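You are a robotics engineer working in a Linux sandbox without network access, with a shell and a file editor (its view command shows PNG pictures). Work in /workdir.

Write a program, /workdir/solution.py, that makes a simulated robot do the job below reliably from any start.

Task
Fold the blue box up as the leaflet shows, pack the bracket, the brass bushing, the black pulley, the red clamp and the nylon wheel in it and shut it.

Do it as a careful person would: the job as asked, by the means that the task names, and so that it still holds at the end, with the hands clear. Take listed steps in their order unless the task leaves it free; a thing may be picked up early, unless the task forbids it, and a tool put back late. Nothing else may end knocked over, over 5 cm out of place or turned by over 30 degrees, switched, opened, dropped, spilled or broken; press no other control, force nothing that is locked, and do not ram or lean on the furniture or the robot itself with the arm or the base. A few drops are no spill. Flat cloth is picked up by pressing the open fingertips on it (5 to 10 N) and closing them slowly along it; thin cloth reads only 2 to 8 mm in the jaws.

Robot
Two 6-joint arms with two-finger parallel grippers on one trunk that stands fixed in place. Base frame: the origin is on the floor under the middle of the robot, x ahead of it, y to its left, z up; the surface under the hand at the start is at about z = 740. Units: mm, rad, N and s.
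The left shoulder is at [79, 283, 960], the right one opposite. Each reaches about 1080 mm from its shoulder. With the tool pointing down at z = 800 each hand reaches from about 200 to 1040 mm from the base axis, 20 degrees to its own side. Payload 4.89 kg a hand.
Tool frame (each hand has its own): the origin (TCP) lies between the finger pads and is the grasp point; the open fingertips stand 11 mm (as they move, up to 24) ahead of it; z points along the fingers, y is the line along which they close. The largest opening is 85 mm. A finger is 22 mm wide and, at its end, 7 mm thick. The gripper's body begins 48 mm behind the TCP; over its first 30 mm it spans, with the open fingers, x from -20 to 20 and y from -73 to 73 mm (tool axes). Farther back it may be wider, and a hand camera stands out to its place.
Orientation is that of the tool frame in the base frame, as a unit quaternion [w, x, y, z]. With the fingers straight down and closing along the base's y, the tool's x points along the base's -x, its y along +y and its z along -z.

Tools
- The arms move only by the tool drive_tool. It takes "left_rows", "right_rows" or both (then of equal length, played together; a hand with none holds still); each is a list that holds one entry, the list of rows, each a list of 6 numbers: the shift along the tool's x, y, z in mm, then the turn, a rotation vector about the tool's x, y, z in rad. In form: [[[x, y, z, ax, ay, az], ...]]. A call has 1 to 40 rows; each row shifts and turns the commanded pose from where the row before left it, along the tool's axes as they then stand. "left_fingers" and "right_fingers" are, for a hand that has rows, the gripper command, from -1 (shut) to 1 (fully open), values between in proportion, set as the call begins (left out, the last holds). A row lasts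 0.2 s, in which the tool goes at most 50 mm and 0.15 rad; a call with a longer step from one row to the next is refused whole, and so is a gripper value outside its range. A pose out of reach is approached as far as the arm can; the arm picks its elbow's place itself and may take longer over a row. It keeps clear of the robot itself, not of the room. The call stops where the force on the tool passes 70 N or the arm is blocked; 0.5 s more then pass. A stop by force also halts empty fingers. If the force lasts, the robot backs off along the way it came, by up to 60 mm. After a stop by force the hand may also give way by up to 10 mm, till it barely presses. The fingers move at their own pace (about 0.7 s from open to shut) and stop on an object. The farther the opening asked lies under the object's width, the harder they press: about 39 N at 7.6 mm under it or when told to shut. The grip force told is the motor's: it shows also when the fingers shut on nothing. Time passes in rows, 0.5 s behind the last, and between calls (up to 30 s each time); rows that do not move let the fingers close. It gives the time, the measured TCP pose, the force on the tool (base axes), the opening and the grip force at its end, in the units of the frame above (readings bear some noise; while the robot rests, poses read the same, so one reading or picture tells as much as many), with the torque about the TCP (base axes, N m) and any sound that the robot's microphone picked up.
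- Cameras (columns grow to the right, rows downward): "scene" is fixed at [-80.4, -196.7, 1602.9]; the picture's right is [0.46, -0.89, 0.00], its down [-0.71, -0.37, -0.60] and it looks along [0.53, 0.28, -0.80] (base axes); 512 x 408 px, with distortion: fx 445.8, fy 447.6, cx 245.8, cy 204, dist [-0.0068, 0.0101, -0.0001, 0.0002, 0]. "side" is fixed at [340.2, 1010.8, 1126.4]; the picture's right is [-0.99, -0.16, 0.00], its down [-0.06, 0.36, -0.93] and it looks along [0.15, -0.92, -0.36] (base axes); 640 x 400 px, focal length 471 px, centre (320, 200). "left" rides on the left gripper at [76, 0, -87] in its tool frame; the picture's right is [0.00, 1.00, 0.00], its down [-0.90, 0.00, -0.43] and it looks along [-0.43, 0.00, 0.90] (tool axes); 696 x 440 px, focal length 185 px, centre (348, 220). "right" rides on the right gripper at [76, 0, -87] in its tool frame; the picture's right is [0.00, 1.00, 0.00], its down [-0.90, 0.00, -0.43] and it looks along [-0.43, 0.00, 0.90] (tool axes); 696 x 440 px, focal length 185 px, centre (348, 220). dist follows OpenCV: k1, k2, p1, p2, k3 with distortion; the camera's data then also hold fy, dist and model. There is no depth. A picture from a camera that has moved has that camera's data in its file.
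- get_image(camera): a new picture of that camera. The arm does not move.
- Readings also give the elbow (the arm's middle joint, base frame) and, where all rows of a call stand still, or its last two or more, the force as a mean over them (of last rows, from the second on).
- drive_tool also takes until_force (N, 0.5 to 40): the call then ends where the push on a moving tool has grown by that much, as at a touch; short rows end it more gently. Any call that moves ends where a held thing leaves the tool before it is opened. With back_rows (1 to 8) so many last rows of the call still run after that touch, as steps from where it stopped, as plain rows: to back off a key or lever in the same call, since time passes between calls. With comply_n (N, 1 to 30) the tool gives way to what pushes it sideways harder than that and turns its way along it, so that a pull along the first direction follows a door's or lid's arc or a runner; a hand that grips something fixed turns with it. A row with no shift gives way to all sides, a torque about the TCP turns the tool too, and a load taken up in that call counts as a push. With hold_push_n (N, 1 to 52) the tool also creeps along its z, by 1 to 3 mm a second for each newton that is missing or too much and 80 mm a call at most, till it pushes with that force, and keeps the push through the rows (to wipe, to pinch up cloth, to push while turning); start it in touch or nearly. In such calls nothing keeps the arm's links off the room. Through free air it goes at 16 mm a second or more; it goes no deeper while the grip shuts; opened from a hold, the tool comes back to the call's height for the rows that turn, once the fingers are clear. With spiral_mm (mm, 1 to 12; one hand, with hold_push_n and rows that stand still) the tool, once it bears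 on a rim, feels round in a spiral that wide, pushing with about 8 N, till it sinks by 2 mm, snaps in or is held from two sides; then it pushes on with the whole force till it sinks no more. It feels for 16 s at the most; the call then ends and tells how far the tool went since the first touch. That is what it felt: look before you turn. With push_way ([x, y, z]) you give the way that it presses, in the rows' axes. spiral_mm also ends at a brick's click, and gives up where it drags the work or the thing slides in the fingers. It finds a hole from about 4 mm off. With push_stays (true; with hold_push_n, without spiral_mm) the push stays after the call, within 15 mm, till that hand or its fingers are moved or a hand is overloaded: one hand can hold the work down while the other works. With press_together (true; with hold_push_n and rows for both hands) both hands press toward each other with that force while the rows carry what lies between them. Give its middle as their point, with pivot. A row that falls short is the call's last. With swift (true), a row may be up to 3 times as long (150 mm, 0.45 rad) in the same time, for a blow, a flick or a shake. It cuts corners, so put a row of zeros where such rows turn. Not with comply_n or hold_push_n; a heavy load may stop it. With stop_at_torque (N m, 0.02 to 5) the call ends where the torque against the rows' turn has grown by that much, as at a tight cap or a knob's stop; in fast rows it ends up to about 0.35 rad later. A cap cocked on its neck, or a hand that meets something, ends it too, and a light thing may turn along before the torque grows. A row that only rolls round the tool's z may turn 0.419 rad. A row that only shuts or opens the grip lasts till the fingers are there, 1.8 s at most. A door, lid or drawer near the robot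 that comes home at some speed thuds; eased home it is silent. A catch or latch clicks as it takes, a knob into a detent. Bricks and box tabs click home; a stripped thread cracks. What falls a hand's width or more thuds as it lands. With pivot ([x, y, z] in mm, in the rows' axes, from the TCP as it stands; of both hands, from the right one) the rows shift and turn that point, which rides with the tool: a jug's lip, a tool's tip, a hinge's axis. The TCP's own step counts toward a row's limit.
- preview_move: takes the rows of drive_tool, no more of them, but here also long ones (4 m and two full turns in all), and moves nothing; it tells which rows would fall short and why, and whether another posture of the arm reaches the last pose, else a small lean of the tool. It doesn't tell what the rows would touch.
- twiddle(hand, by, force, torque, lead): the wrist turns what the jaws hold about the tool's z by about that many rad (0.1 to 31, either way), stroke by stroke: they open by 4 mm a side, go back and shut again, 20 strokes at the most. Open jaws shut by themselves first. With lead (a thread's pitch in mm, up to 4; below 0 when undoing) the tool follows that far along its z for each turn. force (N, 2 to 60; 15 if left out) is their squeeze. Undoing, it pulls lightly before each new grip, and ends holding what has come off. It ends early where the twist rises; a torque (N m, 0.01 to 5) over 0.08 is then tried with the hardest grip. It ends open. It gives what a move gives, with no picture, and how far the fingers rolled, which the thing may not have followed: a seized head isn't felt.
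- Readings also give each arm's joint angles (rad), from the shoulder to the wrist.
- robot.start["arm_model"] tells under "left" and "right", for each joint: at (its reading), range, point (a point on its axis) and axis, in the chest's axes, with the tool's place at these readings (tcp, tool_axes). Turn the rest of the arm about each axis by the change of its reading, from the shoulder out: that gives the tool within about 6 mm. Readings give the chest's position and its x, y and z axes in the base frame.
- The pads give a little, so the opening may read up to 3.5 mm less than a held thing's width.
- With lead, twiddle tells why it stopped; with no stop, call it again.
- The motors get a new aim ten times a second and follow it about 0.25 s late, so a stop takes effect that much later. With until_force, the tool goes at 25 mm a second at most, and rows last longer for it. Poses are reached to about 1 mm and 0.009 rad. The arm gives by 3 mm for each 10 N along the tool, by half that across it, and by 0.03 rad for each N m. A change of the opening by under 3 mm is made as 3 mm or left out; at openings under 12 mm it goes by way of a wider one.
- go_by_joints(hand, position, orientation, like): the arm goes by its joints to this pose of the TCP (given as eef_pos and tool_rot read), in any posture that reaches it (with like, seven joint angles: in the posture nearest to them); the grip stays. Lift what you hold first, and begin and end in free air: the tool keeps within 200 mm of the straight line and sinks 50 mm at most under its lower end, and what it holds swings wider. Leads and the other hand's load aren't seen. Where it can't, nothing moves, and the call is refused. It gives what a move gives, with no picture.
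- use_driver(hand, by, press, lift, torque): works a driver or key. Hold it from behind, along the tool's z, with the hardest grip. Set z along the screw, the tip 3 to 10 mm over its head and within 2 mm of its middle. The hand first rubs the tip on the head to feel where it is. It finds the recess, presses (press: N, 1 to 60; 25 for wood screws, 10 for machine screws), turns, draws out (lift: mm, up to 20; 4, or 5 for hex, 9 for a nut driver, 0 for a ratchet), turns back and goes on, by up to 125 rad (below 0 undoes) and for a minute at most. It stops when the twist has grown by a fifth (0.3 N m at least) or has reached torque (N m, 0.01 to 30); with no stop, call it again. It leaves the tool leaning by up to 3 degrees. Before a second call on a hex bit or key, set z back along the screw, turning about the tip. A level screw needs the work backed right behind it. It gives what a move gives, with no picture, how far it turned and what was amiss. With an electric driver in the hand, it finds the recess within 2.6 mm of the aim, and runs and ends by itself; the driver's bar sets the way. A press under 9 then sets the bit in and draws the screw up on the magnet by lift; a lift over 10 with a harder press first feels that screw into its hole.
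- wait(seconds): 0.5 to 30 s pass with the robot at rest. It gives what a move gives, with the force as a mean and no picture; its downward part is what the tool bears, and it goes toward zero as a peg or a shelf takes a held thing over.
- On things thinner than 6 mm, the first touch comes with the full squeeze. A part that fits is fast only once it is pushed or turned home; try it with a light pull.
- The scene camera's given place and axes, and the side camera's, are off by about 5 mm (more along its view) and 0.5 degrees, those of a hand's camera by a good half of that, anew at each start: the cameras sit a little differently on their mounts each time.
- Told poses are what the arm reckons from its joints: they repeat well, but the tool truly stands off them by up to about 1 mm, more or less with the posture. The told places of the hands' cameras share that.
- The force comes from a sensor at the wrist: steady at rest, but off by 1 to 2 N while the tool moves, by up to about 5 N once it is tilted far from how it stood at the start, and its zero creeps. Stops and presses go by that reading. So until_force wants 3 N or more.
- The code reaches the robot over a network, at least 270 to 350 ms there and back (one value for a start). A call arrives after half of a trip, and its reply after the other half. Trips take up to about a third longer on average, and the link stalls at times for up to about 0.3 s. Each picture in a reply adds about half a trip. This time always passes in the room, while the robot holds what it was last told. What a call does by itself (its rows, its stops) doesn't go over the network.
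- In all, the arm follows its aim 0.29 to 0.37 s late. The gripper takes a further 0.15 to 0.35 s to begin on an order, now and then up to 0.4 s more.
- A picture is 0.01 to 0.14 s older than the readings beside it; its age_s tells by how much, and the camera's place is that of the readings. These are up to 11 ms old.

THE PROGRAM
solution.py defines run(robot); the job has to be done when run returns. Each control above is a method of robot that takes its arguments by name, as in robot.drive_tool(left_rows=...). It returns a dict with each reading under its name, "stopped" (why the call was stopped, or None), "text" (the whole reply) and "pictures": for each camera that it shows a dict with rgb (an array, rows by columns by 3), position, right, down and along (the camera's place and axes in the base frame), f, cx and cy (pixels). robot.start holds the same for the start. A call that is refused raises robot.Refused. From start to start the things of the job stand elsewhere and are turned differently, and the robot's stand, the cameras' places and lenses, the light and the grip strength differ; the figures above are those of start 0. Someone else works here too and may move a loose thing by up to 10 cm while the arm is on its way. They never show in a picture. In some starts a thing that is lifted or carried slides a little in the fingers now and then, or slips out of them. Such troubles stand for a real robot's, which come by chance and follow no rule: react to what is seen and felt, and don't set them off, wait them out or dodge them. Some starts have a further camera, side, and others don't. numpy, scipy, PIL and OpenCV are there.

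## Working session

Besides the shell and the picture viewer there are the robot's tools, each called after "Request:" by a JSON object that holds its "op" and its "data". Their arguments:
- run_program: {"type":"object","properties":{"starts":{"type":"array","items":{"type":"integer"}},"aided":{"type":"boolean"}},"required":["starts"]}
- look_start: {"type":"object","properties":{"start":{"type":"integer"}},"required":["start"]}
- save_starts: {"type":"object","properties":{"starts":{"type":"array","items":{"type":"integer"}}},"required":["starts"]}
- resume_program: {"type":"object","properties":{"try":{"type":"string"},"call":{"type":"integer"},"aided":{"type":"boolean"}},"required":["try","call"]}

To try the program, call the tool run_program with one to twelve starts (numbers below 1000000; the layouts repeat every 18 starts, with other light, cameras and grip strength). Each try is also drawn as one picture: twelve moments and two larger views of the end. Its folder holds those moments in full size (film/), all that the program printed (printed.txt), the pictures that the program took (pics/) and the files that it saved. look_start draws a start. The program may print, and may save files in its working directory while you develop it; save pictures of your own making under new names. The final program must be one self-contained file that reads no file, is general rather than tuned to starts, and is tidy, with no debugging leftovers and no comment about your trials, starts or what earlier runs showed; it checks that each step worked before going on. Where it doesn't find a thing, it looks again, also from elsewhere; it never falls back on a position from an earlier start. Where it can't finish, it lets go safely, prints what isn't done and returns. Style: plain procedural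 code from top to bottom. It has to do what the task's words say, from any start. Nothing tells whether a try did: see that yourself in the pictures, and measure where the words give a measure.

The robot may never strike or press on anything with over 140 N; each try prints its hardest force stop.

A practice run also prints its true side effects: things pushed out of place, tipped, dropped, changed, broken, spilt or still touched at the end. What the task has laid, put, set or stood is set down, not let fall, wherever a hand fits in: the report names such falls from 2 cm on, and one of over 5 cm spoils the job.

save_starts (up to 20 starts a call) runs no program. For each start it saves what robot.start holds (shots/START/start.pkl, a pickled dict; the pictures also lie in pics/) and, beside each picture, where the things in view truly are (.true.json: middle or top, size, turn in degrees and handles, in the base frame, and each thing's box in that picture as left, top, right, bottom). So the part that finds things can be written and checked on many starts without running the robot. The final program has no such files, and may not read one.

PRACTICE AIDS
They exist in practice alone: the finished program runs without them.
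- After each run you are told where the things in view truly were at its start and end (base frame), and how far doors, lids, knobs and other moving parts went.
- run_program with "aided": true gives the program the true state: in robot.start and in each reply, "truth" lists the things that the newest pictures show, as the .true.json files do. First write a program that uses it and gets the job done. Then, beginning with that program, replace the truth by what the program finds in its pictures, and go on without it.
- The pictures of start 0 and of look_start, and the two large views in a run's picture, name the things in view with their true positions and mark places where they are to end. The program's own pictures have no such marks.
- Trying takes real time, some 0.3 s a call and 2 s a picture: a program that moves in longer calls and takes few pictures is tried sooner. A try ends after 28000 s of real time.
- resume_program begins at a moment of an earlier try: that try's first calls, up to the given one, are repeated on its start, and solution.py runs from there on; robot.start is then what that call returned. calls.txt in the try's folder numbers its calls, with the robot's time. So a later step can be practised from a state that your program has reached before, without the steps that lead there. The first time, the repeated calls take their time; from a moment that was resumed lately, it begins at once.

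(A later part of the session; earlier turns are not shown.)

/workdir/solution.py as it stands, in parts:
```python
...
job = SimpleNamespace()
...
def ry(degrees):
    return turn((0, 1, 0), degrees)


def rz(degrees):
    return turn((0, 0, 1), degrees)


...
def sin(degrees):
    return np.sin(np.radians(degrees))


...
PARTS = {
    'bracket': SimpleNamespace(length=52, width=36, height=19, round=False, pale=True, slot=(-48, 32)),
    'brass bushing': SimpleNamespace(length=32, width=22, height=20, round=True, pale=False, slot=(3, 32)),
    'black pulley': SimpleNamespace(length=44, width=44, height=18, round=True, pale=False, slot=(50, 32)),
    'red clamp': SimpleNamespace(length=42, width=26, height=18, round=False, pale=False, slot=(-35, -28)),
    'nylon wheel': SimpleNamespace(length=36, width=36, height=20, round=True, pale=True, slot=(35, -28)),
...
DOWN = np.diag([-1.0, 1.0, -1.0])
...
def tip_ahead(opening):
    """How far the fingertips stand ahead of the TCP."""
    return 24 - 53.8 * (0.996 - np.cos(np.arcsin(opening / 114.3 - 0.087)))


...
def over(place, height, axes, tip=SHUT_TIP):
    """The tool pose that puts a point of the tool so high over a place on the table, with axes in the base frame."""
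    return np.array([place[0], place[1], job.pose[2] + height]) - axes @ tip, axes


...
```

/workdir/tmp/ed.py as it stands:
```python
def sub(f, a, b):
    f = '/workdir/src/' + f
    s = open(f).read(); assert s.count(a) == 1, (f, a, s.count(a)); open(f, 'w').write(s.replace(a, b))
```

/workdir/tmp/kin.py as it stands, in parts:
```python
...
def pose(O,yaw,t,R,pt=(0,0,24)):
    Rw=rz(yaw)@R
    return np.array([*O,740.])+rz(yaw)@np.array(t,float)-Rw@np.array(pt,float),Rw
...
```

```bash
cd /workdir && cat src/e_room.py
```

```text
# ---------------------------------------------------------------- looking round
# Where a camera looks straight down from (x, y, z, yaw): a first round, and one for what that didn't show.
VIEWPOINTS = (
    {'left': [(520, 330, 1150, 60), (640, 200, 1150, 0), (560, 100, 1150, -90)],
     'right': [(520, -100, 1150, -60), (620, -100, 1150, 0), (560, 60, 1150, 90)]},
    {'left': [(480, 180, 1130, -40), (720, 160, 1200, 30)],
     'right': [(700, -250, 1150, -30), (680, -150, 1170, 60), (460, -220, 1100, 20)]},
)


def look_round(viewpoints):
    views = []
    for hand, points in viewpoints.items():
        park(OTHER[hand], hand)
        for *position, yaw in points:
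            axes = rz(yaw) @ ry(25) @ DOWN
            views.append(look(hand, (position - axes @ CAMERA, axes)))
    park('right')
    return views


def locate_box(views, step=8):
    pose = climb(lambda pose: box_score(views, pose, job.folds), job.pose, [step, step, 0, step / 4], 3)[0]
    pose, agreeing = fit_box(views, pose)
    if agreeing < 25:
        raise Trouble('the box is not where it was')
    job.pose = pose


def measure(views, creases, step=8):
    """Locate the box anew and measure the named creases, first roughly and then finely."""
    for offsets in [np.arange(-180, 181, 6)] * 2 + [np.arange(-9, 10)]:
        for name in creases:
            angles = np.clip(job.folds.get(name, 0) + offsets, -60 * name.endswith(('back wall', 'ear')), 100)
            job.folds[name] = fold_angle(views, name, np.unique(angles))
        locate_box(views, step)


def beyond_walls(points):
    """How far points on the table lie outside the walls of the tray; less than zero inside."""
    return np.abs((points - job.pose[:2]) @ rz(job.pose[3])[:2, :2]).max(-1) - 88


def slot_of(name):
    """The place of a part in the box."""
    return np.array([*box_to_base(job.pose, (*PARTS[name].slot, 0))[:2], job.pose[3]])


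def find_missing(views, region):
    """Look within a region of the map for the parts whose places are not known."""
    for name in PARTS:
        place = None if name in job.places else find_part(views, name, region)
        if place is not None:
            job.places[name] = place


def survey():
    """Find the box and every part; the first time also the table, and how the cameras sit on their mounts."""
    reach = np.min([np.linalg.norm(GRID - base, axis=2) for base in job.base.values()], axis=0)
    for viewpoints in VIEWPOINTS:
        views = look_round(viewpoints)
        if job.room is None:
            job.pose, agreeing = fit_box(views, find_blank(views, TABLE_HEIGHT), calibrate=True)
            if agreeing < 200:
                continue
            map_table(views)
        measure(views, ['back wall'] * bool(job.locked), step=24)
        if viewpoints is VIEWPOINTS[0]:
            job.places = {name: slot_of(name) for name in job.packed}
        if job.locked:
            find_missing([look('right', at((76, 0, 240), DOWN, TCP))], beyond_walls(GRID) < 60)
        find_missing(views, (job.inside > 6) & (job.room > 8) & (reach < FARTHEST + 110))
        if len(job.places) == len(PARTS):
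            return
    raise Trouble('not found: ' + ', '.join(name for name in PARTS if name not in job.places))


def inspect(hand, y, *creases):
    """Look at the box from above, locate it anew and measure the named creases."""
    rise(hand, 130)
    park(OTHER[hand])
    measure([look(hand, at((56, y, 215 + 40 * sin(max(job.folds.get('back wall', 0), 0))), DOWN, TCP))], creases)


def calibrate():
    """Look at the flat blank from several heights and sides, to learn exactly how each camera sits on its mount."""
    views = []
    for hand, y in (('left', 130), ('right', -20)):
        park(OTHER[hand])
        side = OUTWARD[hand]
        views += [look(hand, at((x, y, z), axes, TCP)) for x, z, axes in (
            (56, 215, DOWN), (30, 90, rz(-80 * side) @ DOWN), (20, 150, rz(60 * side) @ ry(25) @ DOWN),
            (30, 90, DOWN))]
    job.pose = fit_box(views, job.pose, calibrate=True)[0]


# ---------------------------------------------------------------- taking and setting down parts
def clearance(points, name):
    """How far points on the table lie from the other parts."""
    radii = {other: part.length / (2 if part.round else 1.75) for other, part in PARTS.items() if other != name}
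    return np.min([np.linalg.norm(points - job.places[other][:2], axis=-1) - radii[other] for other in radii], axis=0)


def span(name, place, yaw):
    """How broad a part is between fingers that close at this yaw."""
    part = PARTS[name]
    return part.length if part.round or abs(sin(yaw - place[2])) > 0.1 else part.width


def best_grip(hand, name, place, leans=(0,), turnable=False):
    """The yaw and lean in reach that keep the hand clearest when it takes a part at this place, or None."""
    grips = []
    for yaw in place[2] + np.arange(-180, 180, 10 if PARTS[name].round or turnable else 90):
        half = (PARTS[name].length if turnable else span(name, place, yaw)) / 2 + 16
        fingers, knuckles, sight, links, lens = (place[:2] + np.array(points) @ rz(yaw)[:2, :2].T for points in (
            [(x, y) for x in (-11, 0, 11) for y in (-half, half)],
            [(x, y) for x in (-13, 13) for y in (-half - 14, half + 14)], [(-40, 0)],
            [(0, y) for y in (-73, -55, 55, 73)], [(-100, 0), (45, 0)]))
        walls = beyond_walls(np.vstack([knuckles, sight])) * np.sign(beyond_walls(place[:2])) - 8 if job.locked else [8]
        merit = (4 * min(clearance(fingers, name).min(), read_map(job.room, fingers).min(), *walls, 8)
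                 + min(read_map(job.room, links).min(), 25) + min(read_map(job.room, lens).min(), 25)
                 - abs(wrap(yaw - job.pose[3])) / 20 - half)
        for lean in leans:
            radius, middle = wrist_place(hand, over(place, 0, rz(yaw) @ ry(lean) @ DOWN))
            if NEAREST < radius < FARTHEST and abs(wrap(yaw - middle)) < 160 and links[:, 0].min() > BODY_FRONT:
                grips.append((merit - 3 * abs(lean), yaw, lean))
    return max(grips)[1:] if grips else None


def holding(name, place, height, grip):
    """The tool pose that holds a part with its foot so high over a place."""
    yaw, lean = grip
    return over(place, height + 5 + 11 * abs(sin(lean)), rz(yaw) @ ry(lean) @ DOWN, (0, 0, tip_ahead(PARTS[name].width)))


def way_round(hand, start, end):
    """A point to go by, so that the way from one place to another keeps clear of bulky things and in reach."""
    points = np.vstack([(start[:2] + end[:2]) / 2, GRID[::8, ::8].reshape(-1, 2)])
    share = np.linspace(0, 1, 12)[:, None, None]
    ways = np.concatenate([place[:2] + (points - place[:2]) * share for place in (start, end)])
    radius = np.linalg.norm(ways - job.base[hand], axis=2)
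    tight = np.maximum(np.maximum(100 - read_map(job.room, ways), NEAREST + 10 - radius), 0).mean(0)
    length = np.linalg.norm(points - start[:2], axis=1) + np.linalg.norm(points - end[:2], axis=1)
    return points[np.argmin(length * (1 + tight / 8))]


def take(hand, name, leans=(0,)):
    """Look at a part from close by, grip it and lift it a little. Returns the grip's yaw and lean."""
    park(OTHER[hand])
    rise(hand, 160)
    shift = np.inf
    for _ in range(4):
        place = job.places[name]
        grip = best_grip(hand, name, place, leans)
        if grip is None:
            raise Trouble(f'the {name} is out of reach')
        if shift < 8:
            break
        rise(hand, 100)
        detour = way_round(hand, job.aim[hand][0], place)
        view = look(hand, holding(name, detour, 130, (grip[0], 0)), holding(name, place, 130, grip),
                    holding(name, place, 55, grip))
        for other in [name] + [other for other in PARTS if other not in job.packed and other != name]:
            near = np.linalg.norm(GRID - job.places[other][:2], axis=2) < (130 if other == name else 30)
            seen = find_part([view], other, near & (job.inside > 0) & (job.room > 8))
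            if seen is not None:
                job.places[other] = seen
            elif other == name:
                raise Trouble(f'the {name} is not where it was')
        shift = np.linalg.norm(job.places[name][:2] - place[:2])
    travel(hand, holding(name, place, 55, grip), holding(name, place, 25, grip),
           opening=span(name, place, grip[0]) + 18, rest=2)
    descend(hand, holding(name, place, 0, grip))
    move(hand, opening=0, rest=4)
    job.held = hand, name
    travel(hand, holding(name, place, 28, grip), step=15)
    check_grip()
    return grip


def check_grip():
    hand, name = job.held
    if job.reply[hand + '_grip_width'] < 12:
        job.held = None
        raise Trouble(f'the {name} is not in the fingers')


def set_down():
    """Lower the held part until it stands, let go and rise."""
    hand, name = job.held
    position, axes = job.aim[hand]
    if job.reply[hand + '_grip_width'] >= 12:
        move(hand, (position - UP * (height_of(hand, SHUT_TIP) + 2), axes), step=4, until_force=4)
    job.held = None
    move(hand, opening=job.reply[hand + '_grip_width'] + 12, rest=4)
    rise(hand, 100)


def put_aside(name, spots):
    """Carry a part to the nearest of the spots on the map that has room for it."""
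    leans = (0, 12, -12, 24, -24)
    hand = 'right' if best_grip('right', name, job.places[name], leans) else 'left'
    grip = take(hand, name, leans)
    start = job.places[name]
    crowded = np.maximum(50 - clearance(GRID, name), 0) + np.maximum(100 - job.room, 0) + np.maximum(50 - job.inside, 0)
    cost = np.linalg.norm(GRID - start[:2], axis=2) + 12 * crowded
    reach = FARTHEST - 20 + WRIST_BEHIND * abs(sin(grip[1]))
    cost[~spots | (np.linalg.norm(GRID - job.base[hand], axis=2) > reach)] = np.inf
    spot = GRID[np.unravel_index(cost.argmin(), cost.shape)]
    turned = best_grip(hand, name, np.array([*spot, 0]), grip[1:], turnable=True)
    if turned is None or np.isinf(cost.min()):
        raise Trouble(f'no place to put the {name}')
    travel(hand, holding(name, way_round(hand, start, spot), 28, grip), holding(name, spot, 28, turned),
           holding(name, spot, 8, turned), step=30)
    check_grip()
    set_down()
    job.places[name] = np.array([*spot, start[2] + turned[0] - grip[0]])


# ---------------------------------------------------------------- making room
# In the box frame: where fingers must find the table, the rim of what blank and fingers sweep, where the wrists go.
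TOUCHED = [(x * side, y) for side in (-1, 1) for x, y in ((152, -48), (152, 48), (140, 200), (140, 266),
                                                          (48, -204), (48, 353))]
SWEPT = np.array([(x * side, y) for side in (-1, 1) for x, y in (
    (52, -222), (90, -195), (142, -145), (160, -100), (170, -50), (170, 0), (170, 50), (160, 120), (158, 195),
    (160, 270), (130, 310), (75, 345), (52, 372))[::side]], float)
WRISTS = {'left': [(-157, 0), (157, 0), (-145, 233), (145, 233), (0, 359), (86, 390), (86, -100), (0, 200)],
          'right': [(0, -209), (125, -120), (-125, -120), (45, 125), (56, 40), (0, -300)]}


def choose_place():
    """The pose for the blank that leaves the widest margins to table edge, obstacles and the arms' limits."""
    middles = np.stack(np.meshgrid(np.arange(340, 760, 4), np.arange(-160, 300, 8)), -1).reshape(-1, 1, 2)
    parts = np.array([place[:2] for place in job.places.values()])
    choices = []
    for yaw in range(-48, 49, 3):
        axes = rz(yaw)[:2, :2]
        margins = [read_map(job.inside, middles + TOUCHED @ axes.T), read_map(job.room, middles + SWEPT @ axes.T) - 4]
        for hand, points in WRISTS.items():
            radius = np.linalg.norm(middles + points @ axes.T - job.base[hand], axis=2)
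            margins += [radius - NEAREST, FARTHEST - 25 - radius]
        x, y = np.moveaxis((parts - middles) @ axes, 2, 0)
        cost = (np.maximum(22 - np.hstack(margins).min(1), 0) ** 2 + 20 * ((np.abs(x) < 200) & (y > -255)).sum(1)
                + 0.1 * np.linalg.norm(middles[:, 0] - job.pose[:2], axis=1) + abs(yaw) / 2 + abs(yaw - job.pose[3]) / 2)
        choices.append((cost.min(), *middles[cost.argmin(), 0], job.pose[2], yaw))
    return np.array(min(choices)[1:])


def slide_path():
    """Poses of the box from where it is to its place, first away from any obstacle that it would graze."""
    rim = np.vstack([face for face in panel_faces({}, 500 * UP).values()])
    rim = np.vstack([rim, (rim + np.roll(rim, 1, 0)) / 2])
    goal = np.array([*job.goal[:2], job.pose[2], job.pose[3] + wrap(job.goal[3] - job.pose[3])])
    count = int(max(np.linalg.norm((goal - job.pose)[:2]) / 9, abs(goal[3] - job.pose[3]) / 1.5)) + 2
    paths = []
    for away in range(0, 81, 16):
        first = np.array([*box_to_base(job.pose, (-away, 0, 0)), job.pose[3]])
        path = np.vstack([np.linspace(job.pose, first, away // 8 + 1)[:-1], np.linspace(first, goal, count)])
        room = min(read_map(job.room, box_to_base(pose, rim)).min() for pose in path[away // 8 + 1:])
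        paths.append((min(room, 16) - away / 100, away, path))
    return max(paths, key=lambda choice: choice[0])[2]


def slide_box():
    """Press on both ends of the blank with the shut fingers and slide it towards its place.

    The fingers creep over the card as they go, so they have to shift and turn farther than the card does."""
    park('left', 'right')
    front = -40 if job.folds.get('front wall') else -115
    for hand, y, axes, tip in (('left', 260, ry(15) @ DOWN, (-11, 0, 24)), ('right', front, DOWN, SHUT_TIP)):
        x = max((0, 40, -40),
                key=lambda x: min(read_map(job.inside, box_to_base(job.pose, (x, y, 0))), 50) - abs(x) / 9)
        travel(hand, at((x, y, 150), axes, tip), at((x, y, 33), axes, tip), opening=0)
        descend(hand, at((x, y, 12), axes, tip))
        press(hand, 10)
    job.pose[2] += height_of('right', SHUT_TIP) - CARD
    job.felt = True
    middle, paths = (0, (260 + front) / 2, 0), {hand: [] for hand in OTHER}
    pivot = box_to_base(job.pose, middle)
    for pose in slide_path():
        shift, angle = (box_to_base(pose, middle) - pivot) / 0.73, (pose[3] - job.pose[3]) / 0.66
        for hand, (position, axes) in job.aim.items():
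            paths[hand].append((pivot + shift + rz(angle) @ (position - pivot), rz(angle) @ axes))
        if np.linalg.norm(shift) + 4 * abs(angle) > 220:
            break
    play(paths)
    job.pose = pose
    rise('left', 40)
    rise('right', 40)
    park('right')
    locate_box([look('left', at((56, 100, 260), DOWN, TCP))], step=24)


def off_place():
    return np.linalg.norm((job.pose - job.goal)[:2]) + 4 * abs(wrap(job.pose[3] - job.goal[3]))


def make_room():
    """Put aside the parts that are in the way or out of the packing hand's reach, and slide the box to its place."""
    if job.goal is None:
        job.goal = choose_place()
    flat = not job.folds.get('back wall')
    rim = np.c_[SWEPT, np.zeros(len(SWEPT))]
    zone = distance_to(draw(job.room.shape, [cells(box_to_base(pose, rim)) for pose in slide_path()]) > 0)
    behind = (GRID - job.goal[:2]) @ rz(job.goal[3])[:2, 1]
    reach = np.linalg.norm(GRID - job.base['right'], axis=2)
    spots = (zone > 50) & (behind < -15) & (job.inside > 25) & (job.room > 50)
    spots &= (reach > NEAREST + 40) & (reach < FARTHEST - 40) & (GRID[..., 0] > BODY_FRONT + 80)
    for name in sorted(set(PARTS) - job.packed, key=lambda name: (not PARTS[name].round, name)):
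        place = job.places[name]
        in_way = read_map(zone, place) < PARTS[name].length / 2 + 8 or read_map(behind, place) > 0
        if flat and in_way or best_grip('right', name, place) is None:
            put_aside(name, spots)
    if flat and (off_place() > 25 or not job.felt):
        for _ in range(6):
            slide_box()
            if off_place() < 10:
                return
        if off_place() > 25:
            raise Trouble('the box does not slide to its place')
```

```bash
cd /workdir && cat src/f_fold.py
```

```text
# ---------------------------------------------------------------- folding
def hold(hand, x, y, force, lean=30, height=CARD):
    """Hold the box down with shut fingers, the hand leaning out to its own side.

    A raised lid is brought down to the table for this; the tray then rocks up, and the back wall keeps its crease."""
    side = OUTWARD[hand]
    axes, tip = rx(-lean * side) @ rz(-90 * side) @ DOWN, (11, 0, 24)
    slope = max(job.folds.get('back wall', 0), 0) * (y > BACK_EDGE[1])

    def spot(above, angle):
        return at(BACK_EDGE + rx(angle) @ ((x, y, height) - BACK_EDGE) + UP * above, axes, tip)

    park(OTHER[hand])
    rise(hand, 160)
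    travel(hand, spot(157, slope), spot(25 + slope / 3, slope), opening=0)
    if slope:
        move(hand, *(spot(0, angle) for angle in np.arange(slope + 8, 4, -2.5)))
    descend(hand, spot(3, 0))
    press(hand, force, stays=True)
    if abs(height_of(hand, tip) - height) > 6:
        raise Trouble('the holding hand missed the box')


def across(name, middle, opening, camera_outside=True):
    """Poses for working a crease with the side faces of both fingers, by their distance from it and their height."""
    _, crease, way, _ = PANELS[name]
    hinge, way = np.array([crease[0], crease[1] or middle, 0]), np.array([*way, 0])
    axes = rz(np.degrees(np.arctan2(way[1], way[0])) + 180 * camera_outside) @ DOWN
    tip = (-11 if camera_outside else 11, 0, tip_ahead(opening))

    def spot(distance, height, lean=0):
        return at(hinge + way * distance + UP * height, turn(np.cross(UP, way), lean) @ axes, tip)

    return spot


def find_table(hand, spot, distance, opening):
    """Set the fingertips on the table beside the card. Returns their height there."""
    travel(hand, spot(distance, 160), spot(distance, 30), opening=opening)
    descend(hand, spot(distance, 3))
    press(hand, 5)
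    height = height_of(hand, (0, 0, tip_ahead(opening)))
    if not -2.5 < height < 2:
        raise Trouble('the fingers did not find the table beside the card')
    return height - 0.1


def lift_edge(hand, spot, length, opening):
    """Raise a flat panel by pushing on its edge: once to start the crease, then again from below."""
    table = find_table(hand, spot, length + 5, opening)
    move(hand, *(spot(length + gap, table) for gap in (1, -1.5, -4, -6, -7.5, -9, -9)),
         *(spot(length * cos(angle) - 9, table + length * sin(angle)) for angle in (6.5, 13, 19.5, 26)), rest=0)
    move(hand, spot(length + 3, table + length * sin(26)), spot(length + 3, table + 4),
         *(spot(length + gap, table + 1) for gap in (2, 2, -2.5, -6)),
         *(spot((length - 6) * cos(angle), min(table + 1 + length * (sin(angle) - sin(7)), length - 12))
           for angle in range(15, 66, 8)), rest=0)


# For each panel that is bent over the blank: where the right hand holds and how it leans, the panel's length, the
# working fingers' opening and radius, how far and how long the panel is bent, and the least angle it has to keep.
CREASES = {
    'left side': ((48, -15), 30, 49, 85, 38, 159, 12, 85),
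    'right side': ((-55, -35), 30, 49, 85, 38, 158, 12, 85),
    'left wing': ((45, 190), 15, 41.5, 60, 31, 163, 6, 89),
    'right wing': ((-30, 172), 21, 41.5, 60, 31, 163, 6, 89),
    'flap': ((0, 180), 15, 44, 85, 33, 125, 0, 55),
}


def crease(name):
    """Bend a panel well past upright, so that it springs back to where it is needed."""
    place, lean, length, opening, radius, bend, seconds, least = CREASES[name]
    of_lid, outward = PANELS[name][0] == 'lid', 10 * ('wing' in name)
    spot = across(name, 234 * of_lid, opening, camera_outside=not name.startswith('right'))
    for _ in range(3):
        if job.folds.get(name, 0) >= least:
            return
        hold('right', *place, 40, lean)
        if job.folds.get(name, 0) < 40:
            lift_edge('left', spot, length, opening)
        else:
            bend = min(bend + (least + 4 - job.folds[name]) * 1.5, 170)
            travel('left', spot(length, 160), spot(length, 25), opening=opening)
        move('left', *(spot(radius * cos(angle) + 1.4 * sin(angle), radius * sin(angle) + 1.4 * (1 - cos(angle)),
                            min(outward, (angle - 80) / 4)) for angle in [*np.arange(80, bend, 10), bend]), rest=2)
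        if seconds:
            job.robot.wait(seconds=seconds)
        travel('left', spot(-10, radius - 1, outward), spot(25, radius - 1), spot(25, 80), step=20)
        rise('left', 160 + 60 * of_lid)
        if of_lid:
            rise('right', 110, step=5)
        inspect('left', 60 + 60 * of_lid, *['back wall'] * of_lid, name)
        job.folds[name] = min(job.folds[name], 90)
    if job.folds[name] < least:
        raise Trouble(f'the {name} does not stay up')


def swing_ear(hand, name, axes):
    """Sweep an ear round the corner of its side wall with the shut fingers, and stand that wall up again.

    The fingers begin low and far out on the ear: a wall that is pushed over jams the ear's tip on the card."""
    x, y = np.sign(PANELS[name][3][0])

    def behind(angle, above=0):
        radius, height = (np.interp(angle, (30, 120), ends) for ends in ((52, 36), (10, 15)))
        along, ahead = np.array([-x * sin(angle), y * cos(angle), 0]), np.array([-x * cos(angle), -y * sin(angle), 0])
        thickness = 1.4 + 11 * abs(ahead @ axes[:, 0]) + 6.5 * abs(ahead @ axes[:, 1])
        return at((x * 91.5, y * 83.5, height + above) + radius * along - ahead * thickness, axes)

    def beside(gap, height):
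        return at((x * (99.4 + gap), y * 40, height), axes)

    travel(hand, behind(-60, 120), behind(-60, 55), opening=0)
    descend(hand, behind(-60))
    if move(hand, *map(behind, np.linspace(-60, 153, 22)), until_force=10):
        raise Trouble(f'the {name} is stuck')
    job.robot.wait(seconds=3)
    travel(hand, *map(behind, (120, 85, 75)), behind(75, 65))
    if not job.locked:
        travel(hand, beside(22, 80), *(beside(gap, 30) for gap in (22, 6, -1.5, -1.5, 8)), beside(10, 80))
    rise(hand, 130)


def fold_ears(end):
    """Turn in both ears at the front or the back."""
    holder, y = ('left', 64) if end == 'front' else ('right', -20)
    hand, ears = OTHER[holder], [f'{side} {end} ear' for side in ('right', 'left')]
    hold(holder, 0, y, 25)
    for name in ears:
        if job.folds.get(name, 0) < 60:
            swing_ear(hand, name, rz(-90 * OUTWARD[hand]) @ DOWN)
    inspect(hand, 0, *ears)
    job.folds.update({name: min(job.folds[name], 85) for name in ears})
    if min(job.folds[name] for name in ears) < 60:
        raise Trouble(f'a {end} ear still sticks out')


def pinch(hand, what):
    """Shut the fingers on card, and check that it is between them."""
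    move(hand, opening=0, rest=4)
    if not 0.3 < job.reply[hand + '_grip_width'] < 13:
        raise Trouble(f'the {what} is not in the fingers')


def tipped(tilt, point, axes):
    """A tool pose that rides with the tray as it tips forward on its front edge, or back on its back edge."""
    edge = FRONT_EDGE if tilt > 0 else BACK_EDGE
    return at(edge + rx(tilt) @ (point - edge), rx(tilt) @ axes, TCP)


def on_wall(tilt, back=0):
    return tipped(tilt, (0, -83, 40 + back), DOWN)


def roll_front_wall():
    """Raise the front wall, roll the inner wall over the ears and push it home."""
    spot = across('front wall', 0, FULL_OPENING)

    def with_edge(angle):
        # The edge does not slide on the fingers: off its own arc, the wall would buckle at its upper creases.
        radius = np.interp(angle, (12, 45), (98, 101.5))
        return spot(radius * cos(angle), table - 2 + radius * sin(angle))

    def over_ears(angle):
        radius = np.interp(angle, (0, 50), (22, 26))
        return spot(1.4 * cos(angle) - radius * sin(angle), 50.4 + radius * cos(angle) + 1.4 * sin(angle))

    hold('left', 0, 74, 40)
    if job.folds.get('front wall', 0) < 25:
        table = find_table('right', spot, 111.5, FULL_OPENING)
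        move('right', *(spot(distance, table) for distance in (107.5, 105, 103, 101, 99.5, 99.5)),
             *(spot(52.5 + 47 * cos(angle), table + 54 * sin(angle)) for angle in np.linspace(7.6, 38, 5)))
        move('right', spot(109.5, 30), spot(109.5, table + 4), spot(108.5, table + 1))
        move('right', spot(103.5, table + 1), spot(100.5, table + 2), *map(with_edge, range(8, 81, 6)))
        move('right', spot(8, 85), spot(0, 72), step=8)
    else:
        travel('right', spot(75, 160), spot(75, 30), opening=FULL_OPENING)
        move('right', spot(25, 30), spot(3, 40), spot(3, 60), spot(0, 72), step=10)
    job.folds.update({'front wall': 60, 'wall top': 50, 'inner wall': 50})
    move('right', *map(over_ears, (10, 20, 30, 30, 30, *range(35, 91, 5))))
    if move('right', spot(-44, 50), spot(-52, 45), spot(-53, 35), spot(-51, 22), step=5, until_force=25):
        raise Trouble('the inner wall is caught on an ear')
    press('left', 50, stays=True)
    move('right', *(at((0, y, z), rx(-15) @ rz(90) @ DOWN, (11, 0, 11)) for y, z in ((-48, 14), (-58, 9))), step=3)
    for force in (15, 22, 30):
        press('right', force, way=-rz(job.pose[3])[:, 1])
    position, axes = job.aim['right']
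    travel('right', *((position + rz(job.pose[3]) @ (0, 28, z), axes) for z in (3, 90)), step=15)
    inspect('right', 0, 'front wall')


def lock_front_wall():
    """Fold the front wall and press its tabs into their slots."""
    if job.folds.get('front wall', 0) < 80:
        roll_front_wall()
    if job.folds['front wall'] < 80:
        raise Trouble('the front wall does not stay up')
    axes = rz(90) @ DOWN
    for x in (0, -50, 50):
        travel('right', at((x, -83, 110), axes), at((x, -83, 60), axes), opening=0)
        for force in (8, 28):
            press('right', force)
        home = job.clicks >= 2 or height_of('right', SHUT_TIP) < 52.3
        rise('right', 110)
        if home:
            break
        travel('right', on_wall(0, 95), on_wall(0, 50), opening=34)
        descend('right', on_wall(0, -9))
        pinch('right', 'front wall')
        move('right', opening=34, rest=4)
        rise('right', 110)
    else:
        raise Trouble('the tabs are not in their slots')
    job.folds.update({name: 90 for name in ('wall top', 'inner wall', 'left front ear', 'right front ear')})
    inspect('right', 0, 'front wall', 'left side', 'right side')
    if job.folds['front wall'] < 85:
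        raise Trouble('the front wall is not locked')
    job.folds['front wall'] = 90
    job.locked = {'front wall', 'wall top', 'inner wall', 'left side', 'right side'}


def level_tray():
    """Where the box has stayed rocked back, take it by the front wall and stand the tray on the table."""
    tilt = job.folds['back wall']
    if tilt < -4:
        park('left')
        travel('right', on_wall(tilt, 110), on_wall(tilt, 50), opening=40)
        descend('right', on_wall(tilt))
        pinch('right', 'front wall')
        move('right', *map(on_wall, np.linspace(tilt, 0, 14)))
        move('right', opening=34, rest=4)
        inspect('right', 0, 'back wall')
    if job.folds['back wall'] < -4:
        raise Trouble('the tray does not stand on the table')


def raise_back_wall():
    """Tip the tray forward to hand the lid to the other hand, set it back and crease the back wall upright.

    The wall springs half way back, which leaves the box open."""
    def on_flap(tilt, angle, back=0):
        return tipped(tilt, (0, 86.5, 1.4) + rx(angle) @ (0, 218 + back, 0), rx(angle - 90) @ DOWN)

    inspect('right', 0, 'back wall')
    level_tray()
    start = job.folds['back wall']
    if start >= 28:
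        return
    tilts = np.linspace(36 - start, 0, 13)
    travel('right', on_wall(0, 110), on_wall(0, 50), opening=34)
    descend('right', on_wall(0))
    try:
        pinch('right', 'front wall')
        move('right', *map(on_wall, tilts[::-1]))
        travel('left', on_flap(tilts[0], start, 85), opening=70)
        move('left', on_flap(tilts[0], start), step=15)
        pinch('left', 'lid')
        play({'right': [on_wall(tilt) for tilt in tilts], 'left': [on_flap(tilt, 36 - tilt) for tilt in tilts]})
        move('left', *(on_flap(0, angle) for angle in range(40, 91, 5)))
        job.robot.wait(seconds=4)
        move('left', *(on_flap(0, angle) for angle in range(85, 39, -5)))
    finally:
        move('left', opening=70, rest=4)
        position, axes = job.aim['left']
        travel('left', (position - 85 * axes[:, 2], axes))
        move('right', on_wall(0), step=3)
        move('right', opening=34, rest=4)
    inspect('right', 0, 'back wall')
    if job.folds['back wall'] < 28:
        raise Trouble('the back wall does not stay up')


# ---------------------------------------------------------------- packing and shutting
def pack(name):
    """Carry a part low to the box, lift it over the middle of the front wall and stand it in its place."""
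    grip = take('right', name)
    start, slot = job.places[name], slot_of(name)
    detour = way_round('right', start, slot)
    if np.linalg.norm(detour - job.pose[:2]) < 190:
        detour = job.pose[:2] + (start[:2] - job.pose[:2]) * min(190 / np.linalg.norm(start[:2] - job.pose[:2]), 1)
    outside = job.pose[:2] + (detour - job.pose[:2]) * min(190 / np.linalg.norm(detour - job.pose[:2]), 1)
    front = box_to_base(job.pose, (0, -130, 0)) if beyond_walls(start[:2]) > 0 else start
    square = job.pose[3], 0
    travel('right', holding(name, detour, 28, grip), holding(name, outside, 28, grip), holding(name, outside, 64, grip),
           holding(name, front, 64, square), holding(name, slot, 64, square), step=30)
    check_grip()
    travel('right', holding(name, slot, 28, square), step=20)
    set_down()
    for pose in (holding(name, slot, 100, square), at((56, 0, 215), DOWN, TCP)):
        place = find_part([look('right', pose)], name, beyond_walls(GRID) < -13)
        if place is not None:
            job.places[name] = place
            job.packed.add(name)
            return
    raise Trouble(f'the {name} is not seen in the box')


def on_lid(elevation, along, above):
    """A point by its distance along the lid from the top of the upright back wall, and above the lid."""
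    return (0, 86.5, 50.9) + rx(-elevation) @ (0, -along, above)


def lower_lid():
    """One hand brings the lid over; the other's open fingers bend the flap in and lead it behind the front wall."""
    upright, opening = rz(-90) @ DOWN, 70
    leaning, corner = rx(-40) @ upright, (-11, 0, 24)

    def behind_wall(angle):
        return at((0, 88 + 212.5 * cos(angle), 212.5 * sin(angle) - 25), upright, corner)

    def behind_lid(elevation, along=75):
        slide = 22 * (elevation < 40)
        return at(on_lid(elevation, along - slide, 1.4) - slide * leaning[:, 0], leaning, corner)

    def astride(elevation, along, depth=25, back=0):
        # One fingertip lies on the lid, the other in front of the flap, so deep under the lid's plane.
        axes = rx(np.degrees(np.arcsin((depth + CARD / 2) / opening)) - elevation) @ DOWN
        return at(on_lid(elevation, along, -depth) - back * axes[:, 2], axes, (0, -opening / 2, tip_ahead(opening)))

    def backstop(y, z):
        return at((0, y, z), rx(-30) @ upright, corner)

    start = min(job.folds['back wall'], 45) - 5
    hold('right', 0, -83, 15, height=52)
    y, z = 116 + 212.5 * cos(start), 212.5 * sin(start) - 27
    travel('left', at((0, y, 230), upright, corner), at((0, y, z), upright, corner), opening=0)
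    move('left', *map(behind_wall, np.arange(90, start - 1, -5)[::-1]))
    move('left', behind_lid(90, 135), behind_lid(90), step=20)
    move('left', *map(behind_lid, range(85, 47, -5)))
    travel('right', at((0, -120, 90), rx(30) @ rz(90) @ DOWN, (11, 0, 24)))
    travel('right', at((0, -160, 200), rx(-4) @ DOWN, (0, -opening / 2, tip_ahead(opening))), opening=opening)
    move('left', *map(behind_lid, (45, 40, 35, 30, 28)))
    move('right', astride(28, 188, back=60), astride(28, 188), astride(25, 188), step=20)
    move('left', backstop(110, 100), backstop(105, 38), backstop(88, 38), step=20)
    move('right', astride(25, 155), step=5)
    move('right', *(astride(elevation, 155) for elevation in (22, 19, 17, 17, 15, 13.5, 12)), step=5)
    move('right', astride(9.5, 160, 18), astride(7, 168, 12), astride(4, 174, 4), astride(1, 176, -4),
         astride(-1.5, 176, -8), step=3, rest=2, until_force=20)
    rise('right', 110, step=15)
    travel('left', backstop(130, 60))


def lid_angle():
    """Measure the lid's crease from both sides, after giving it time to spring open."""
    park('left')
    rise('right', 230)
    job.robot.wait(seconds=5)
    views = [look('right', at((x, -40, 240), DOWN, TCP)) for x in (-60, 90)]
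    job.folds.update({'back wall': 88, 'flap': 88})
    job.folds['lid'] = fold_angle(views, 'lid', np.arange(0, 97, 3))
    locate_box(views)
    job.folds['lid'] = fold_angle(views, 'lid', np.arange(0, 97, 1))
    return job.folds['lid']


def shut_lid():
    if job.folds.get('lid', 0) < 75:
        inspect('right', 0)
        lower_lid()
    else:
        hold('right', 0, -60, 10, height=52)
    if lid_angle() < 88:
        raise Trouble('the lid stands open')


# ---------------------------------------------------------------- the job
STEPS = [
    ('measuring the cameras', calibrate),
    ('folding the left side', crease, 'left side'),
    ('folding the right side', crease, 'right side'),
    ('turning in the front ears', fold_ears, 'front'),
    ('locking the front wall', lock_front_wall),
    ('turning in the back ears', fold_ears, 'back'),
    ('raising the back wall', raise_back_wall),
    ('folding the left wing', crease, 'left wing'),
    ('folding the right wing', crease, 'right wing'),
    ('folding the flap', crease, 'flap'),
    ('standing the tray on the table', level_tray),
    *((f'packing the {name}', pack, name) for name in PARTS),
    ('shutting the lid', shut_lid),
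]


def withdraw():
    """Set down what is held, back the fingers out of the work and take both hands aside."""
    for _ in range(2):
        try:
            if job.held:
                set_down()
            for hand in ('right', 'left'):
                rise(hand, 200)
            park('right', 'left')
            return
        except Trouble as trouble:
            print(f'While withdrawing: {trouble}')


def run(robot):
    job.__dict__.update(
        robot=robot, reply=robot.start, pose=np.array([0.0, 0.0, TABLE_HEIGHT, 0.0]), goal=None, felt=False,
        folds={}, locked=set(), places={}, packed=set(), held=None, clicks=0, room=None, inside=None,
        trim={hand: np.zeros(7) for hand in OTHER},
        base={hand: np.array(robot.start['arm_model'][hand]['point'][0][:2]) for hand in OTHER})
    job.aim = {hand: reading(hand) for hand in OTHER}
    for hand in OTHER:
        rise(hand, 290)
    surveyed = False
    for number, (title, step, *arguments) in enumerate(STEPS):
        for _ in range(4):
            try:
                if not surveyed:
                    survey()
                    make_room()
                    surveyed = True
                step(*arguments)
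                break
            except Trouble as trouble:
                print(f'While {title}: {trouble}')
                withdraw()
                surveyed = False
        else:
            print('Not done: ' + ', '.join(left[0] for left in STEPS[number:]))
            return
    withdraw()
    print('The box is folded, packed and shut.')
```

```bash
cd /workdir && cat runs/081_start219/printed.txt | tail -40; cat tmp/sum.sh; awk 'length > 120 {print FILENAME": "FNR": "length}' src/*.py; cat dev/debug.py | head -80
```

```text
While packing the bracket: test drop
While packing the bracket: stopped in row 3 (right hand): the held thing left the tool; the commanded pose is now the measured one
While packing the bracket: stopped in row 3 (right hand): the held thing left the tool; the commanded pose is now the measured one
While packing the brass bushing: test drop
While packing the black pulley: test drop
While packing the red clamp: test drop
While packing the nylon wheel: test drop
#!/bin/sh
# summary of a run's log
for d in "$@"; do echo "--- $d"; cat $d/printed.txt | cut -c1-200; grep -E "==|SHORT|thud|click|stopped" $d/log.txt | grep -vE "== (take|STEP|calibrate)|as much as was asked" | sed -E 's/\{.*//; s/ (rbe|lbe|rs|ls|rfe|lfe|fw)=(89|90|91)//g; s/== inspect (left|right) /== /' | cut -c1-150; done
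src/e_room.py: 133: 121
src/e_room.py: 244: 121


# ---- development logging
import traceback as _tb, pickle as _pk
np.set_printoptions(precision=1, suppress=True, linewidth=220)
_f = open('log.txt', 'w', buffering=1); _T = {}; _n = [0]
def L(*a): print(*a, file=_f)
def _where(): return '>'.join(f.name for f in _tb.extract_stack() if f.name in globals() and f.name not in ('run', 'move', 'play', 'drive', 'travel', '_where', 'wrap') and not f.name.startswith('_'))
class _R:
    def __init__(s, r): s.r = r; s.start = r.start; s.Refused = r.Refused
    def wait(s, **k): _n[0] += 1; return s.r.wait(**k)
    def drive_tool(s, **k):
        _n[0] += 1; r = job.reply = s.r.drive_tool(**k)
        for h in OTHER:
            if h + '_rows' in k:
                p, R = reading(h); w = r[h + '_grip_width']
                L(f"#{_n[0]} {r['t']:.0f}s {_where()} {h[0].upper()}", base_to_box(job.pose, p + R[:, 2] * tip_ahead(w)), 'F', np.array(r[h + '_wrist_force']) @ rz(job.pose[3]), 'w', w, r['stopped'] or '', r.get('heard') or '', 'SHORT' if 'out of reach' in r['text'] else '')
        return r
    def get_image(s, **k):
        _n[0] += 1; g = s.r.get_image(**k); t = g.get('truth') or []
        for x in t['things'] if isinstance(t, dict) else t: _T[x['name']] = x
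        L(f'#{_n[0]} PIC', k['camera'], _where()); return g
def _truth():
    b = _T.get('blue box')
    if not b: return ''
    return f"err {job.pose[[0, 1, 3]] - [*b['centre'][:2], b['yaw']]} true " + ' '.join(f"{''.join(w[0] for w in k[9:].split())}={v['now']:.0f}" for k, v in _T.items() if k.startswith('blue box') and abs(v.get('now', 0)) > 1.5)
def _after(name, text):
    f = globals()[name]
    def _g(*a, **k):
        try: return f(*a, **k)
        finally: L('==', name, *[x for x in a if isinstance(x, str)], text(*a))
    globals()[name] = _g
_pose = lambda *a: f"{job.pose} {_truth()}"
_after('inspect', lambda h, y, *c: f"{[job.folds.get(n) for n in c]} {_pose()}")
_after('lid_angle', lambda: f"{job.folds.get('lid')} {_pose()}")
_after('slide_box', lambda: f"goal {job.goal} {_pose()}")
_after('survey', lambda: f"{_pose()} {job.places}")
_after('calibrate', lambda: f"{_pose()} {job.trim}")
_after('take', lambda h, n, *a: f"{job.places.get(n)}")
STEPS[0] = (STEPS[0][0], calibrate)
def _state(): return {k: v for k, v in job.__dict__.items() if k not in ('robot', 'reply')}
def _snap(k, title, f):
    def _g(*a):
        L('== STEP', k, title, 'after call', _n[0]); _pk.dump((k, _state()), open(f'snap_{_n[0]}.pkl', 'wb')); return f(*a)
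    return _g
STEPS = [(s[0], _snap(k, s[0], s[1]), *s[2:]) for k, s in enumerate(STEPS)]
def _resume(robot, state, first, last=99):
    job.__dict__.update(state); job.robot = _R(robot); job.reply = robot.start
    for title, step, *arguments in STEPS[first:last]:
        try: step(*arguments)
        except Trouble as t: print(title, t); L('== TROUBLE', t); return
_run = run
def run(robot):
    try: _run(_R(robot))
    finally: _pk.dump({k: v for k, v in job.__dict__.items() if k not in ('robot', 'reply')}, open('job.pkl', 'wb'))
```

```bash
cd /workdir && ls runs/081_start219 | head -30; grep -n "left the tool\|bracket" runs/081_start219/log.txt | head -40
```

```text
calls.txt
film
film.png
log.txt
pics
printed.txt
snap_0.pkl
snap_126.pkl
snap_139.pkl
snap_169.pkl
snap_182.pkl
snap_212.pkl
snap_225.pkl
snap_255.pkl
snap_268.pkl
snap_29.pkl
snap_56.pkl
snap_83.pkl
snap_96.pkl
solution.py
1:== STEP 11 packing the bracket after call 0
8:== take right bracket [ 489.  -229.5  -64. ]
13:== PARTS bracket bracket:[ -27.9 -103.3   10. ] yaw -12.0 tilt 0
33:== survey [495.  129.5 739.  -12.4] err [-2.  -1.5  0.6] true lf=66 wt=90 fw=89 iw=89 llw=96 rlw=95 rs=91 rbe=92 ls=91 lbe=93 bw=32 {'bracket': array([446.,  29.,  -4.]), 'brass bushing': array([ 615.5, -292. ,    0. ]), 'black pulley': array([ 578., -209.,    0.]), 'red clamp': array([ 412., -162.,  -76.]), 'nylon wheel': array([ 345.5, -106.5,    0. ])}
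34:== STEP 11 packing the bracket after call 29
40:#35 829s pack>take R [ -25.2 -104.8   33.1] F [-0.9 -0.3 -0.5] w 41.2 stopped in row 3 (right hand): the held thing left the tool; the commanded pose is now the measured one  
41:== take right bracket [448.   31.5 -10. ]
42:== TROUBLE stopped in row 3 (right hand): the held thing left the tool; the commanded pose is now the measured one
64:== survey [494.7 130.6 739.  -12.6] err [-1.3 -1.4  0.4] true lf=66 wt=90 fw=89 iw=89 llw=96 rlw=95 rs=91 rbe=92 ls=91 lbe=93 bw=32 {'bracket': array([448.5,  28. , 160. ]), 'brass bushing': array([ 616., -293.,    0.]), 'black pulley': array([ 578.5, -209. ,    0. ]), 'red clamp': array([ 413. , -161.5,  108. ]), 'nylon wheel': array([ 345.5, -107.5,    0. ])}
65:== STEP 11 packing the bracket after call 56
71:#62 895s pack>take R [ -20.  -108.    33.8] F [-1.  -0.2  0.1] w 41.2 stopped in row 3 (right hand): the held thing left the tool; the commanded pose is now the measured one  
72:== take right bracket [451.  30. -20.]
73:== TROUBLE stopped in row 3 (right hand): the held thing left the tool; the commanded pose is now the measured one
95:== survey [494.5 130.4 739.  -12.7] err [-1.5 -1.6  0.3] true lf=66 wt=90 fw=89 iw=89 llw=96 rlw=95 rs=91 rbe=92 ls=91 lbe=93 bw=32 {'bracket': array([451.,  26., 160.]), 'brass bushing': array([ 616., -292.,    0.]), 'black pulley': array([ 578. , -208.5,    0. ]), 'red clamp': array([ 412.5, -161. ,  108. ]), 'nylon wheel': array([ 346., -106.,    0.])}
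96:== STEP 11 packing the bracket after call 83
103:== take right bracket [453.5  29.  -20. ]
144:== survey [494.3 130.7 739.  -12.9] err [-1.7 -1.3  0.1] true lf=66 wt=90 fw=89 iw=89 llw=96 rlw=95 rs=91 rbe=92 ls=91 lbe=93 bw=32 {'bracket': array([454.6, 172.6, -12.9]), 'brass bushing': array([449.,  -1.,   0.]), 'black pulley': array([ 578. , -208.5,    0. ]), 'red clamp': array([ 414., -162.,  -76.]), 'nylon wheel': array([ 345.5, -107. ,    0. ])}
193:== survey [494.3 131.  739.  -12.9] err [-1.7 -1.   0.1] true lf=66 wt=90 fw=89 iw=89 llw=96 rlw=95 rs=91 rbe=92 ls=91 lbe=93 bw=32 lfe=90 {'bracket': array([454.6, 172.8, -12.9]), 'brass bushing': array([504.4, 161.5, -12.9]), 'black pulley': array([506.,  72.,   0.]), 'red clamp': array([ 413. , -160.5,  -70. ]), 'nylon wheel': array([ 345., -107.,    0.])}
242:== survey [494.3 130.7 739.  -12.9] err [-1.7 -1.3  0.1] true lf=66 wt=90 fw=89 iw=89 llw=96 rlw=95 rs=91 rbe=92 ls=91 lbe=93 bw=32 lfe=90 {'black pulley': array([550.2, 150.7, -12.9]), 'bracket': array([454.7, 172.6, -12.9]), 'brass bushing': array([504.4, 161.2, -12.9]), 'red clamp': array([461.,  28.,   0.]), 'nylon wheel': array([ 345.5, -107.5,    0. ])}
291:== survey [494.3 131.6 739.  -12.9] err [-1.7 -1.4  0.1] true lf=66 wt=90 fw=89 iw=90 llw=96 rlw=95 rs=91 rbe=92 ls=91 lbe=93 bw=33 lfe=90 {'black pulley': array([550.2, 151.6, -12.9]), 'bracket': array([454.7, 173.5, -12.9]), 'red clamp': array([454. , 112.1, -12.9]), 'brass bushing': array([504.4, 162.1, -12.9]), 'nylon wheel': array([456.5, -67. ,   0. ])}
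338:== PARTS  bracket:[-49.5  37.2  13. ] yaw -100.0 tilt 0 brass bushing:[ 0.6 33.6 17. ] yaw 57.0 tilt 103 black pulley:[47.  33.2 13. ] yaw 172.0 tilt 0 red clamp:[-35.9 -29.4  13. ] yaw 77.0 tilt 0 nylon wheel:[ 34.7 -28.2  14. ] yaw -39.0 tilt 180
```

```bash
cd /workdir && sed -n 1,45p runs/081_start219/log.txt | cut -c1-220; sed -n 95,112p runs/081_start219/log.txt | cut -c1-220; ls runs/081_start219/pics | head -40
```

```text
== STEP 11 packing the bracket after call 0
#1 748s pack>take>look R [  68.1 -350.5   71.7] F [-1.2 -0.3  0.5] w 85.1   
#2 PIC right pack>take>look
#3 751s pack>take R [  65.1 -351.2   32.6] F [-1. -0.  0.] w 54.0   
#4 753s pack>take>descend R [  65.6 -350.9    7.5] F [-0.6  0.8  0.4] w 54.0   
#5 756s pack>take R [  65.6 -350.9    4.9] F [-0.6  0.9  0.6] w 36.1   
#6 757s pack>take R [  65.4 -350.9   33. ] F [-1.3  0.3 -1.2] w 36.1   
== take right bracket [ 489.  -229.5  -64. ]
#7 762s pack R [ -10.2 -101.3   68.9] F [-1.2  0.1 -1.3] w 36.1   
#8 764s pack R [ -10.2 -101.3   70.5] F [-1.4  0.  -0.6] w 48.4   
#10 769s pack>look R [ 56.2 -59.6 188.9] F [-1.3 -0.2  0. ] w 85.1   
#11 PIC right pack>look
== PARTS bracket bracket:[ -27.9 -103.3   10. ] yaw -12.0 tilt 0
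== TROUBLE test drop
#12 771s withdraw>rise R [ 56.  -59.8 213.3] F [-1.9  0.  -0.3] w 85.1   
#13 774s withdraw>park R [ 113.3 -617.5  330.5] F [-1.2 -0.1  0.1] w 85.1   
#14 778s survey>look_round>look L [-10.2 229.  290. ] F [-0.6 -1.1  0.3] w 85.1   
#15 PIC left survey>look_round>look
#16 782s survey>look_round>look L [153.3 105.3 290.3] F [-0.7 -0.9 -0.2] w 85.1   
#17 PIC left survey>look_round>look
#18 787s survey>look_round>look L [ 73.8 -41.1 290.2] F [-0.9 -0.8 -0.6] w 85.1   
#19 PIC left survey>look_round>look
#20 792s survey>look_round>park L [-89.9 361.6 329.6] F [-0.6 -1.  -0.7] w 85.1   
#21 795s survey>look_round>look R [  85.5 -238.9  289.7] F [-1.8 -1.1  0. ] w 85.1   
#22 PIC right survey>look_round>look
#23 799s survey>look_round>look R [ 193.9 -191.9  290.5] F [-2.1  0.2  0.2] w 85.1   
#24 PIC right survey>look_round>look
#25 804s survey>look_round>look R [ 69.7 -26.7 290. ] F [-1.4  1.2  0.3] w 85.1   
#26 PIC right survey>look_round>look
#27 809s survey>look_round>park R [ 107.4 -619.   328.3] F [-0.9 -0.3 -0.5] w 85.1   
#28 814s survey>look R [ 77.8   0.8 230.5] F [-1.1 -0.2 -0.3] w 85.1   
#29 PIC right survey>look
== survey [495.  129.5 739.  -12.4] err [-2.  -1.5  0.6] true lf=66 wt=90 fw=89 iw=89 llw=96 rlw=95 rs=91 rbe=92 ls=91 lbe=93 bw=32 {'bracket': array([446.,  29.,  -4.]), 'brass bushing': array([ 615.5, -292. ,    0. ]),
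== STEP 11 packing the bracket after call 29
#30 820s pack>take>look R [ -26.2 -108.    71.4] F [-1.3  0.   0.1] w 85.1   
#31 PIC right pack>take>look
#32 823s pack>take R [ -25.3 -104.7   36.2] F [-1.2 -0.7  0.5] w 70.3   
#33 825s pack>take>descend R [ -25.2 -104.5   11.5] F [-1.1 -0.2  1.1] w 70.3   
#34 827s pack>take R [ -25.2 -104.4    7.4] F [-1.  -0.1  1. ] w 52.1   
#35 829s pack>take R [ -25.2 -104.8   33.1] F [-0.9 -0.3 -0.5] w 41.2 stopped in row 3 (right hand): the held thing left the tool; the commanded pose is now the measured one  
== take right bracket [448.   31.5 -10. ]
== TROUBLE stopped in row 3 (right hand): the held thing left the tool; the commanded pose is now the measured one
#36 831s withdraw>set_down R [ -25.3 -104.6   19.1] F [-1.5  0.6  0.9] w 0.0 stopped in row 6 (right hand): the force on the tool changed by as much as was asked; the commanded pose now lies on the row's line, as far alo
#37 834s withdraw>set_down R [ -25.3 -104.7   19.3] F [-1.3  0.1  1.6] w 12.0   
#38 835s withdraw>set_down>rise R [ -25.1 -104.7   99.8] F [-0.9 -0.5 -0.3] w 12.0   
== survey [494.5 130.4 739.  -12.7] err [-1.5 -1.6  0.3] true lf=66 wt=90 fw=89 iw=89 llw=96 rlw=95 rs=91 rbe=92 ls=91 lbe=93 bw=32 {'bracket': array([451.,  26., 160.]), 'brass bushing': array([ 616., -292.,    0.]), 'b
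== STEP 11 packing the bracket after call 83
#84 952s pack>take>look R [ -19.7 -111.7   72.4] F [-1.3  0.   0.9] w 85.1   
#85 PIC right pack>take>look
#86 954s pack>take R [ -18.3 -108.7   37. ] F [-1.4  0.2  0.2] w 70.3   
#87 956s pack>take>descend R [ -18.5 -108.8   12.4] F [-0.6  0.5  1. ] w 70.3   
#88 959s pack>take R [ -18.4 -108.8    8.4] F [-1.   0.9  0.9] w 52.1   
#89 960s pack>take R [ -18.3 -108.3   36.4] F [-1.8  0.3 -0.7] w 52.1   
== take right bracket [453.5  29.  -20. ]
#90 966s pack R [-48.7  31.8  71.9] F [-0.5  0.1 -0.7] w 52.1   
#91 967s pack R [-48.3  31.7  35.6] F [-1.5 -0.1  0.3] w 52.1   
#92 970s pack>set_down R [-48.6  31.9  11.1] F [-1.7  0.3  0.7] w 52.1 stopped in row 9 (right hand): the force on the tool changed by as much as was asked; the commanded pose now lies on the row's line, as far along as 
#93 972s pack>set_down R [-48.6  31.9  13.7] F [-2.1  0.1  0.6] w 64.1   
#94 974s pack>set_down>rise R [-48.5  31.5 106.1] F [-1.1  0.6  0.4] w 64.1   
#95 975s pack>look R [-47.3  32.1 116.3] F [-1.5  0.1 -0.5] w 85.1   
#96 PIC right pack>look
== STEP 12 packing the brass bushing after call 96
#97 978s pack>take>rise R [-47.4  31.8 173.6] F [-0.9  0.1  0.2] w 85.1   
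301_right.json
301_right.png
303_right.json
303_right.png
312_right.json
312_right.png
316_left.json
316_left.png
318_left.json
318_left.png
321_left.json
321_left.png
324_right.json
324_right.png
326_right.json
326_right.png
328_right.json
328_right.png
331_right.json
331_right.png
333_right.json
333_right.png
345_left.json
345_left.png
347_left.json
347_left.png
349_left.json
349_left.png
352_right.json
352_right.png
354_right.json
354_right.png
356_right.json
356_right.png
360_right.json
360_right.png
362_right.json
362_right.png
373_left.json
373_left.png
```

```bash
cd /workdir && python - <<'E'
import sys; sys.path.insert(0,'tmp')
from ed import sub
sub('e_room.py', """    yaw, lean = grip
    return over(place, height + 5 + 11 * abs(sin(lean)), rz(yaw) @ ry(lean) @ DOWN, (0, 0, tip_ahead(PARTS[name].width)))
""", """    yaw, lean = grip
    tip = (0, 0, tip_ahead(PARTS[name].width))
    return over(place, height + 5 + 11 * abs(sin(lean)), rz(yaw) @ ry(lean) @ DOWN, tip)
""")
sub('e_room.py', """        cost = (np.maximum(22 - np.hstack(margins).min(1), 0) ** 2 + 20 * ((np.abs(x) < 200) & (y > -255)).sum(1)
                + 0.1 * np.linalg.norm(middles[:, 0] - job.pose[:2], axis=1) + abs(yaw) / 2 + abs(yaw - job.pose[3]) / 2)
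""", """        cost = np.maximum(22 - np.hstack(margins).min(1), 0) ** 2 + 20 * ((np.abs(x) < 200) & (y > -255)).sum(1)
        cost += np.linalg.norm(middles[:, 0] - job.pose[:2], axis=1) / 10 + (abs(yaw) + abs(yaw - job.pose[3])) / 2
""")
sub('f_fold.py', "('measuring the cameras', calibrate)", "('getting ready', calibrate)")
sub('f_fold.py', "        for _ in range(4):\n            try:\n                if not surveyed", "        for _ in range(6):\n            try:\n                if not surveyed")
E
awk 'length > 120 {print FILENAME": "FNR": "length}' src/*.py; ./build.sh d; python -m pyflakes solution.py 2>/dev/null | head
```

```text
1344 solution.py
```

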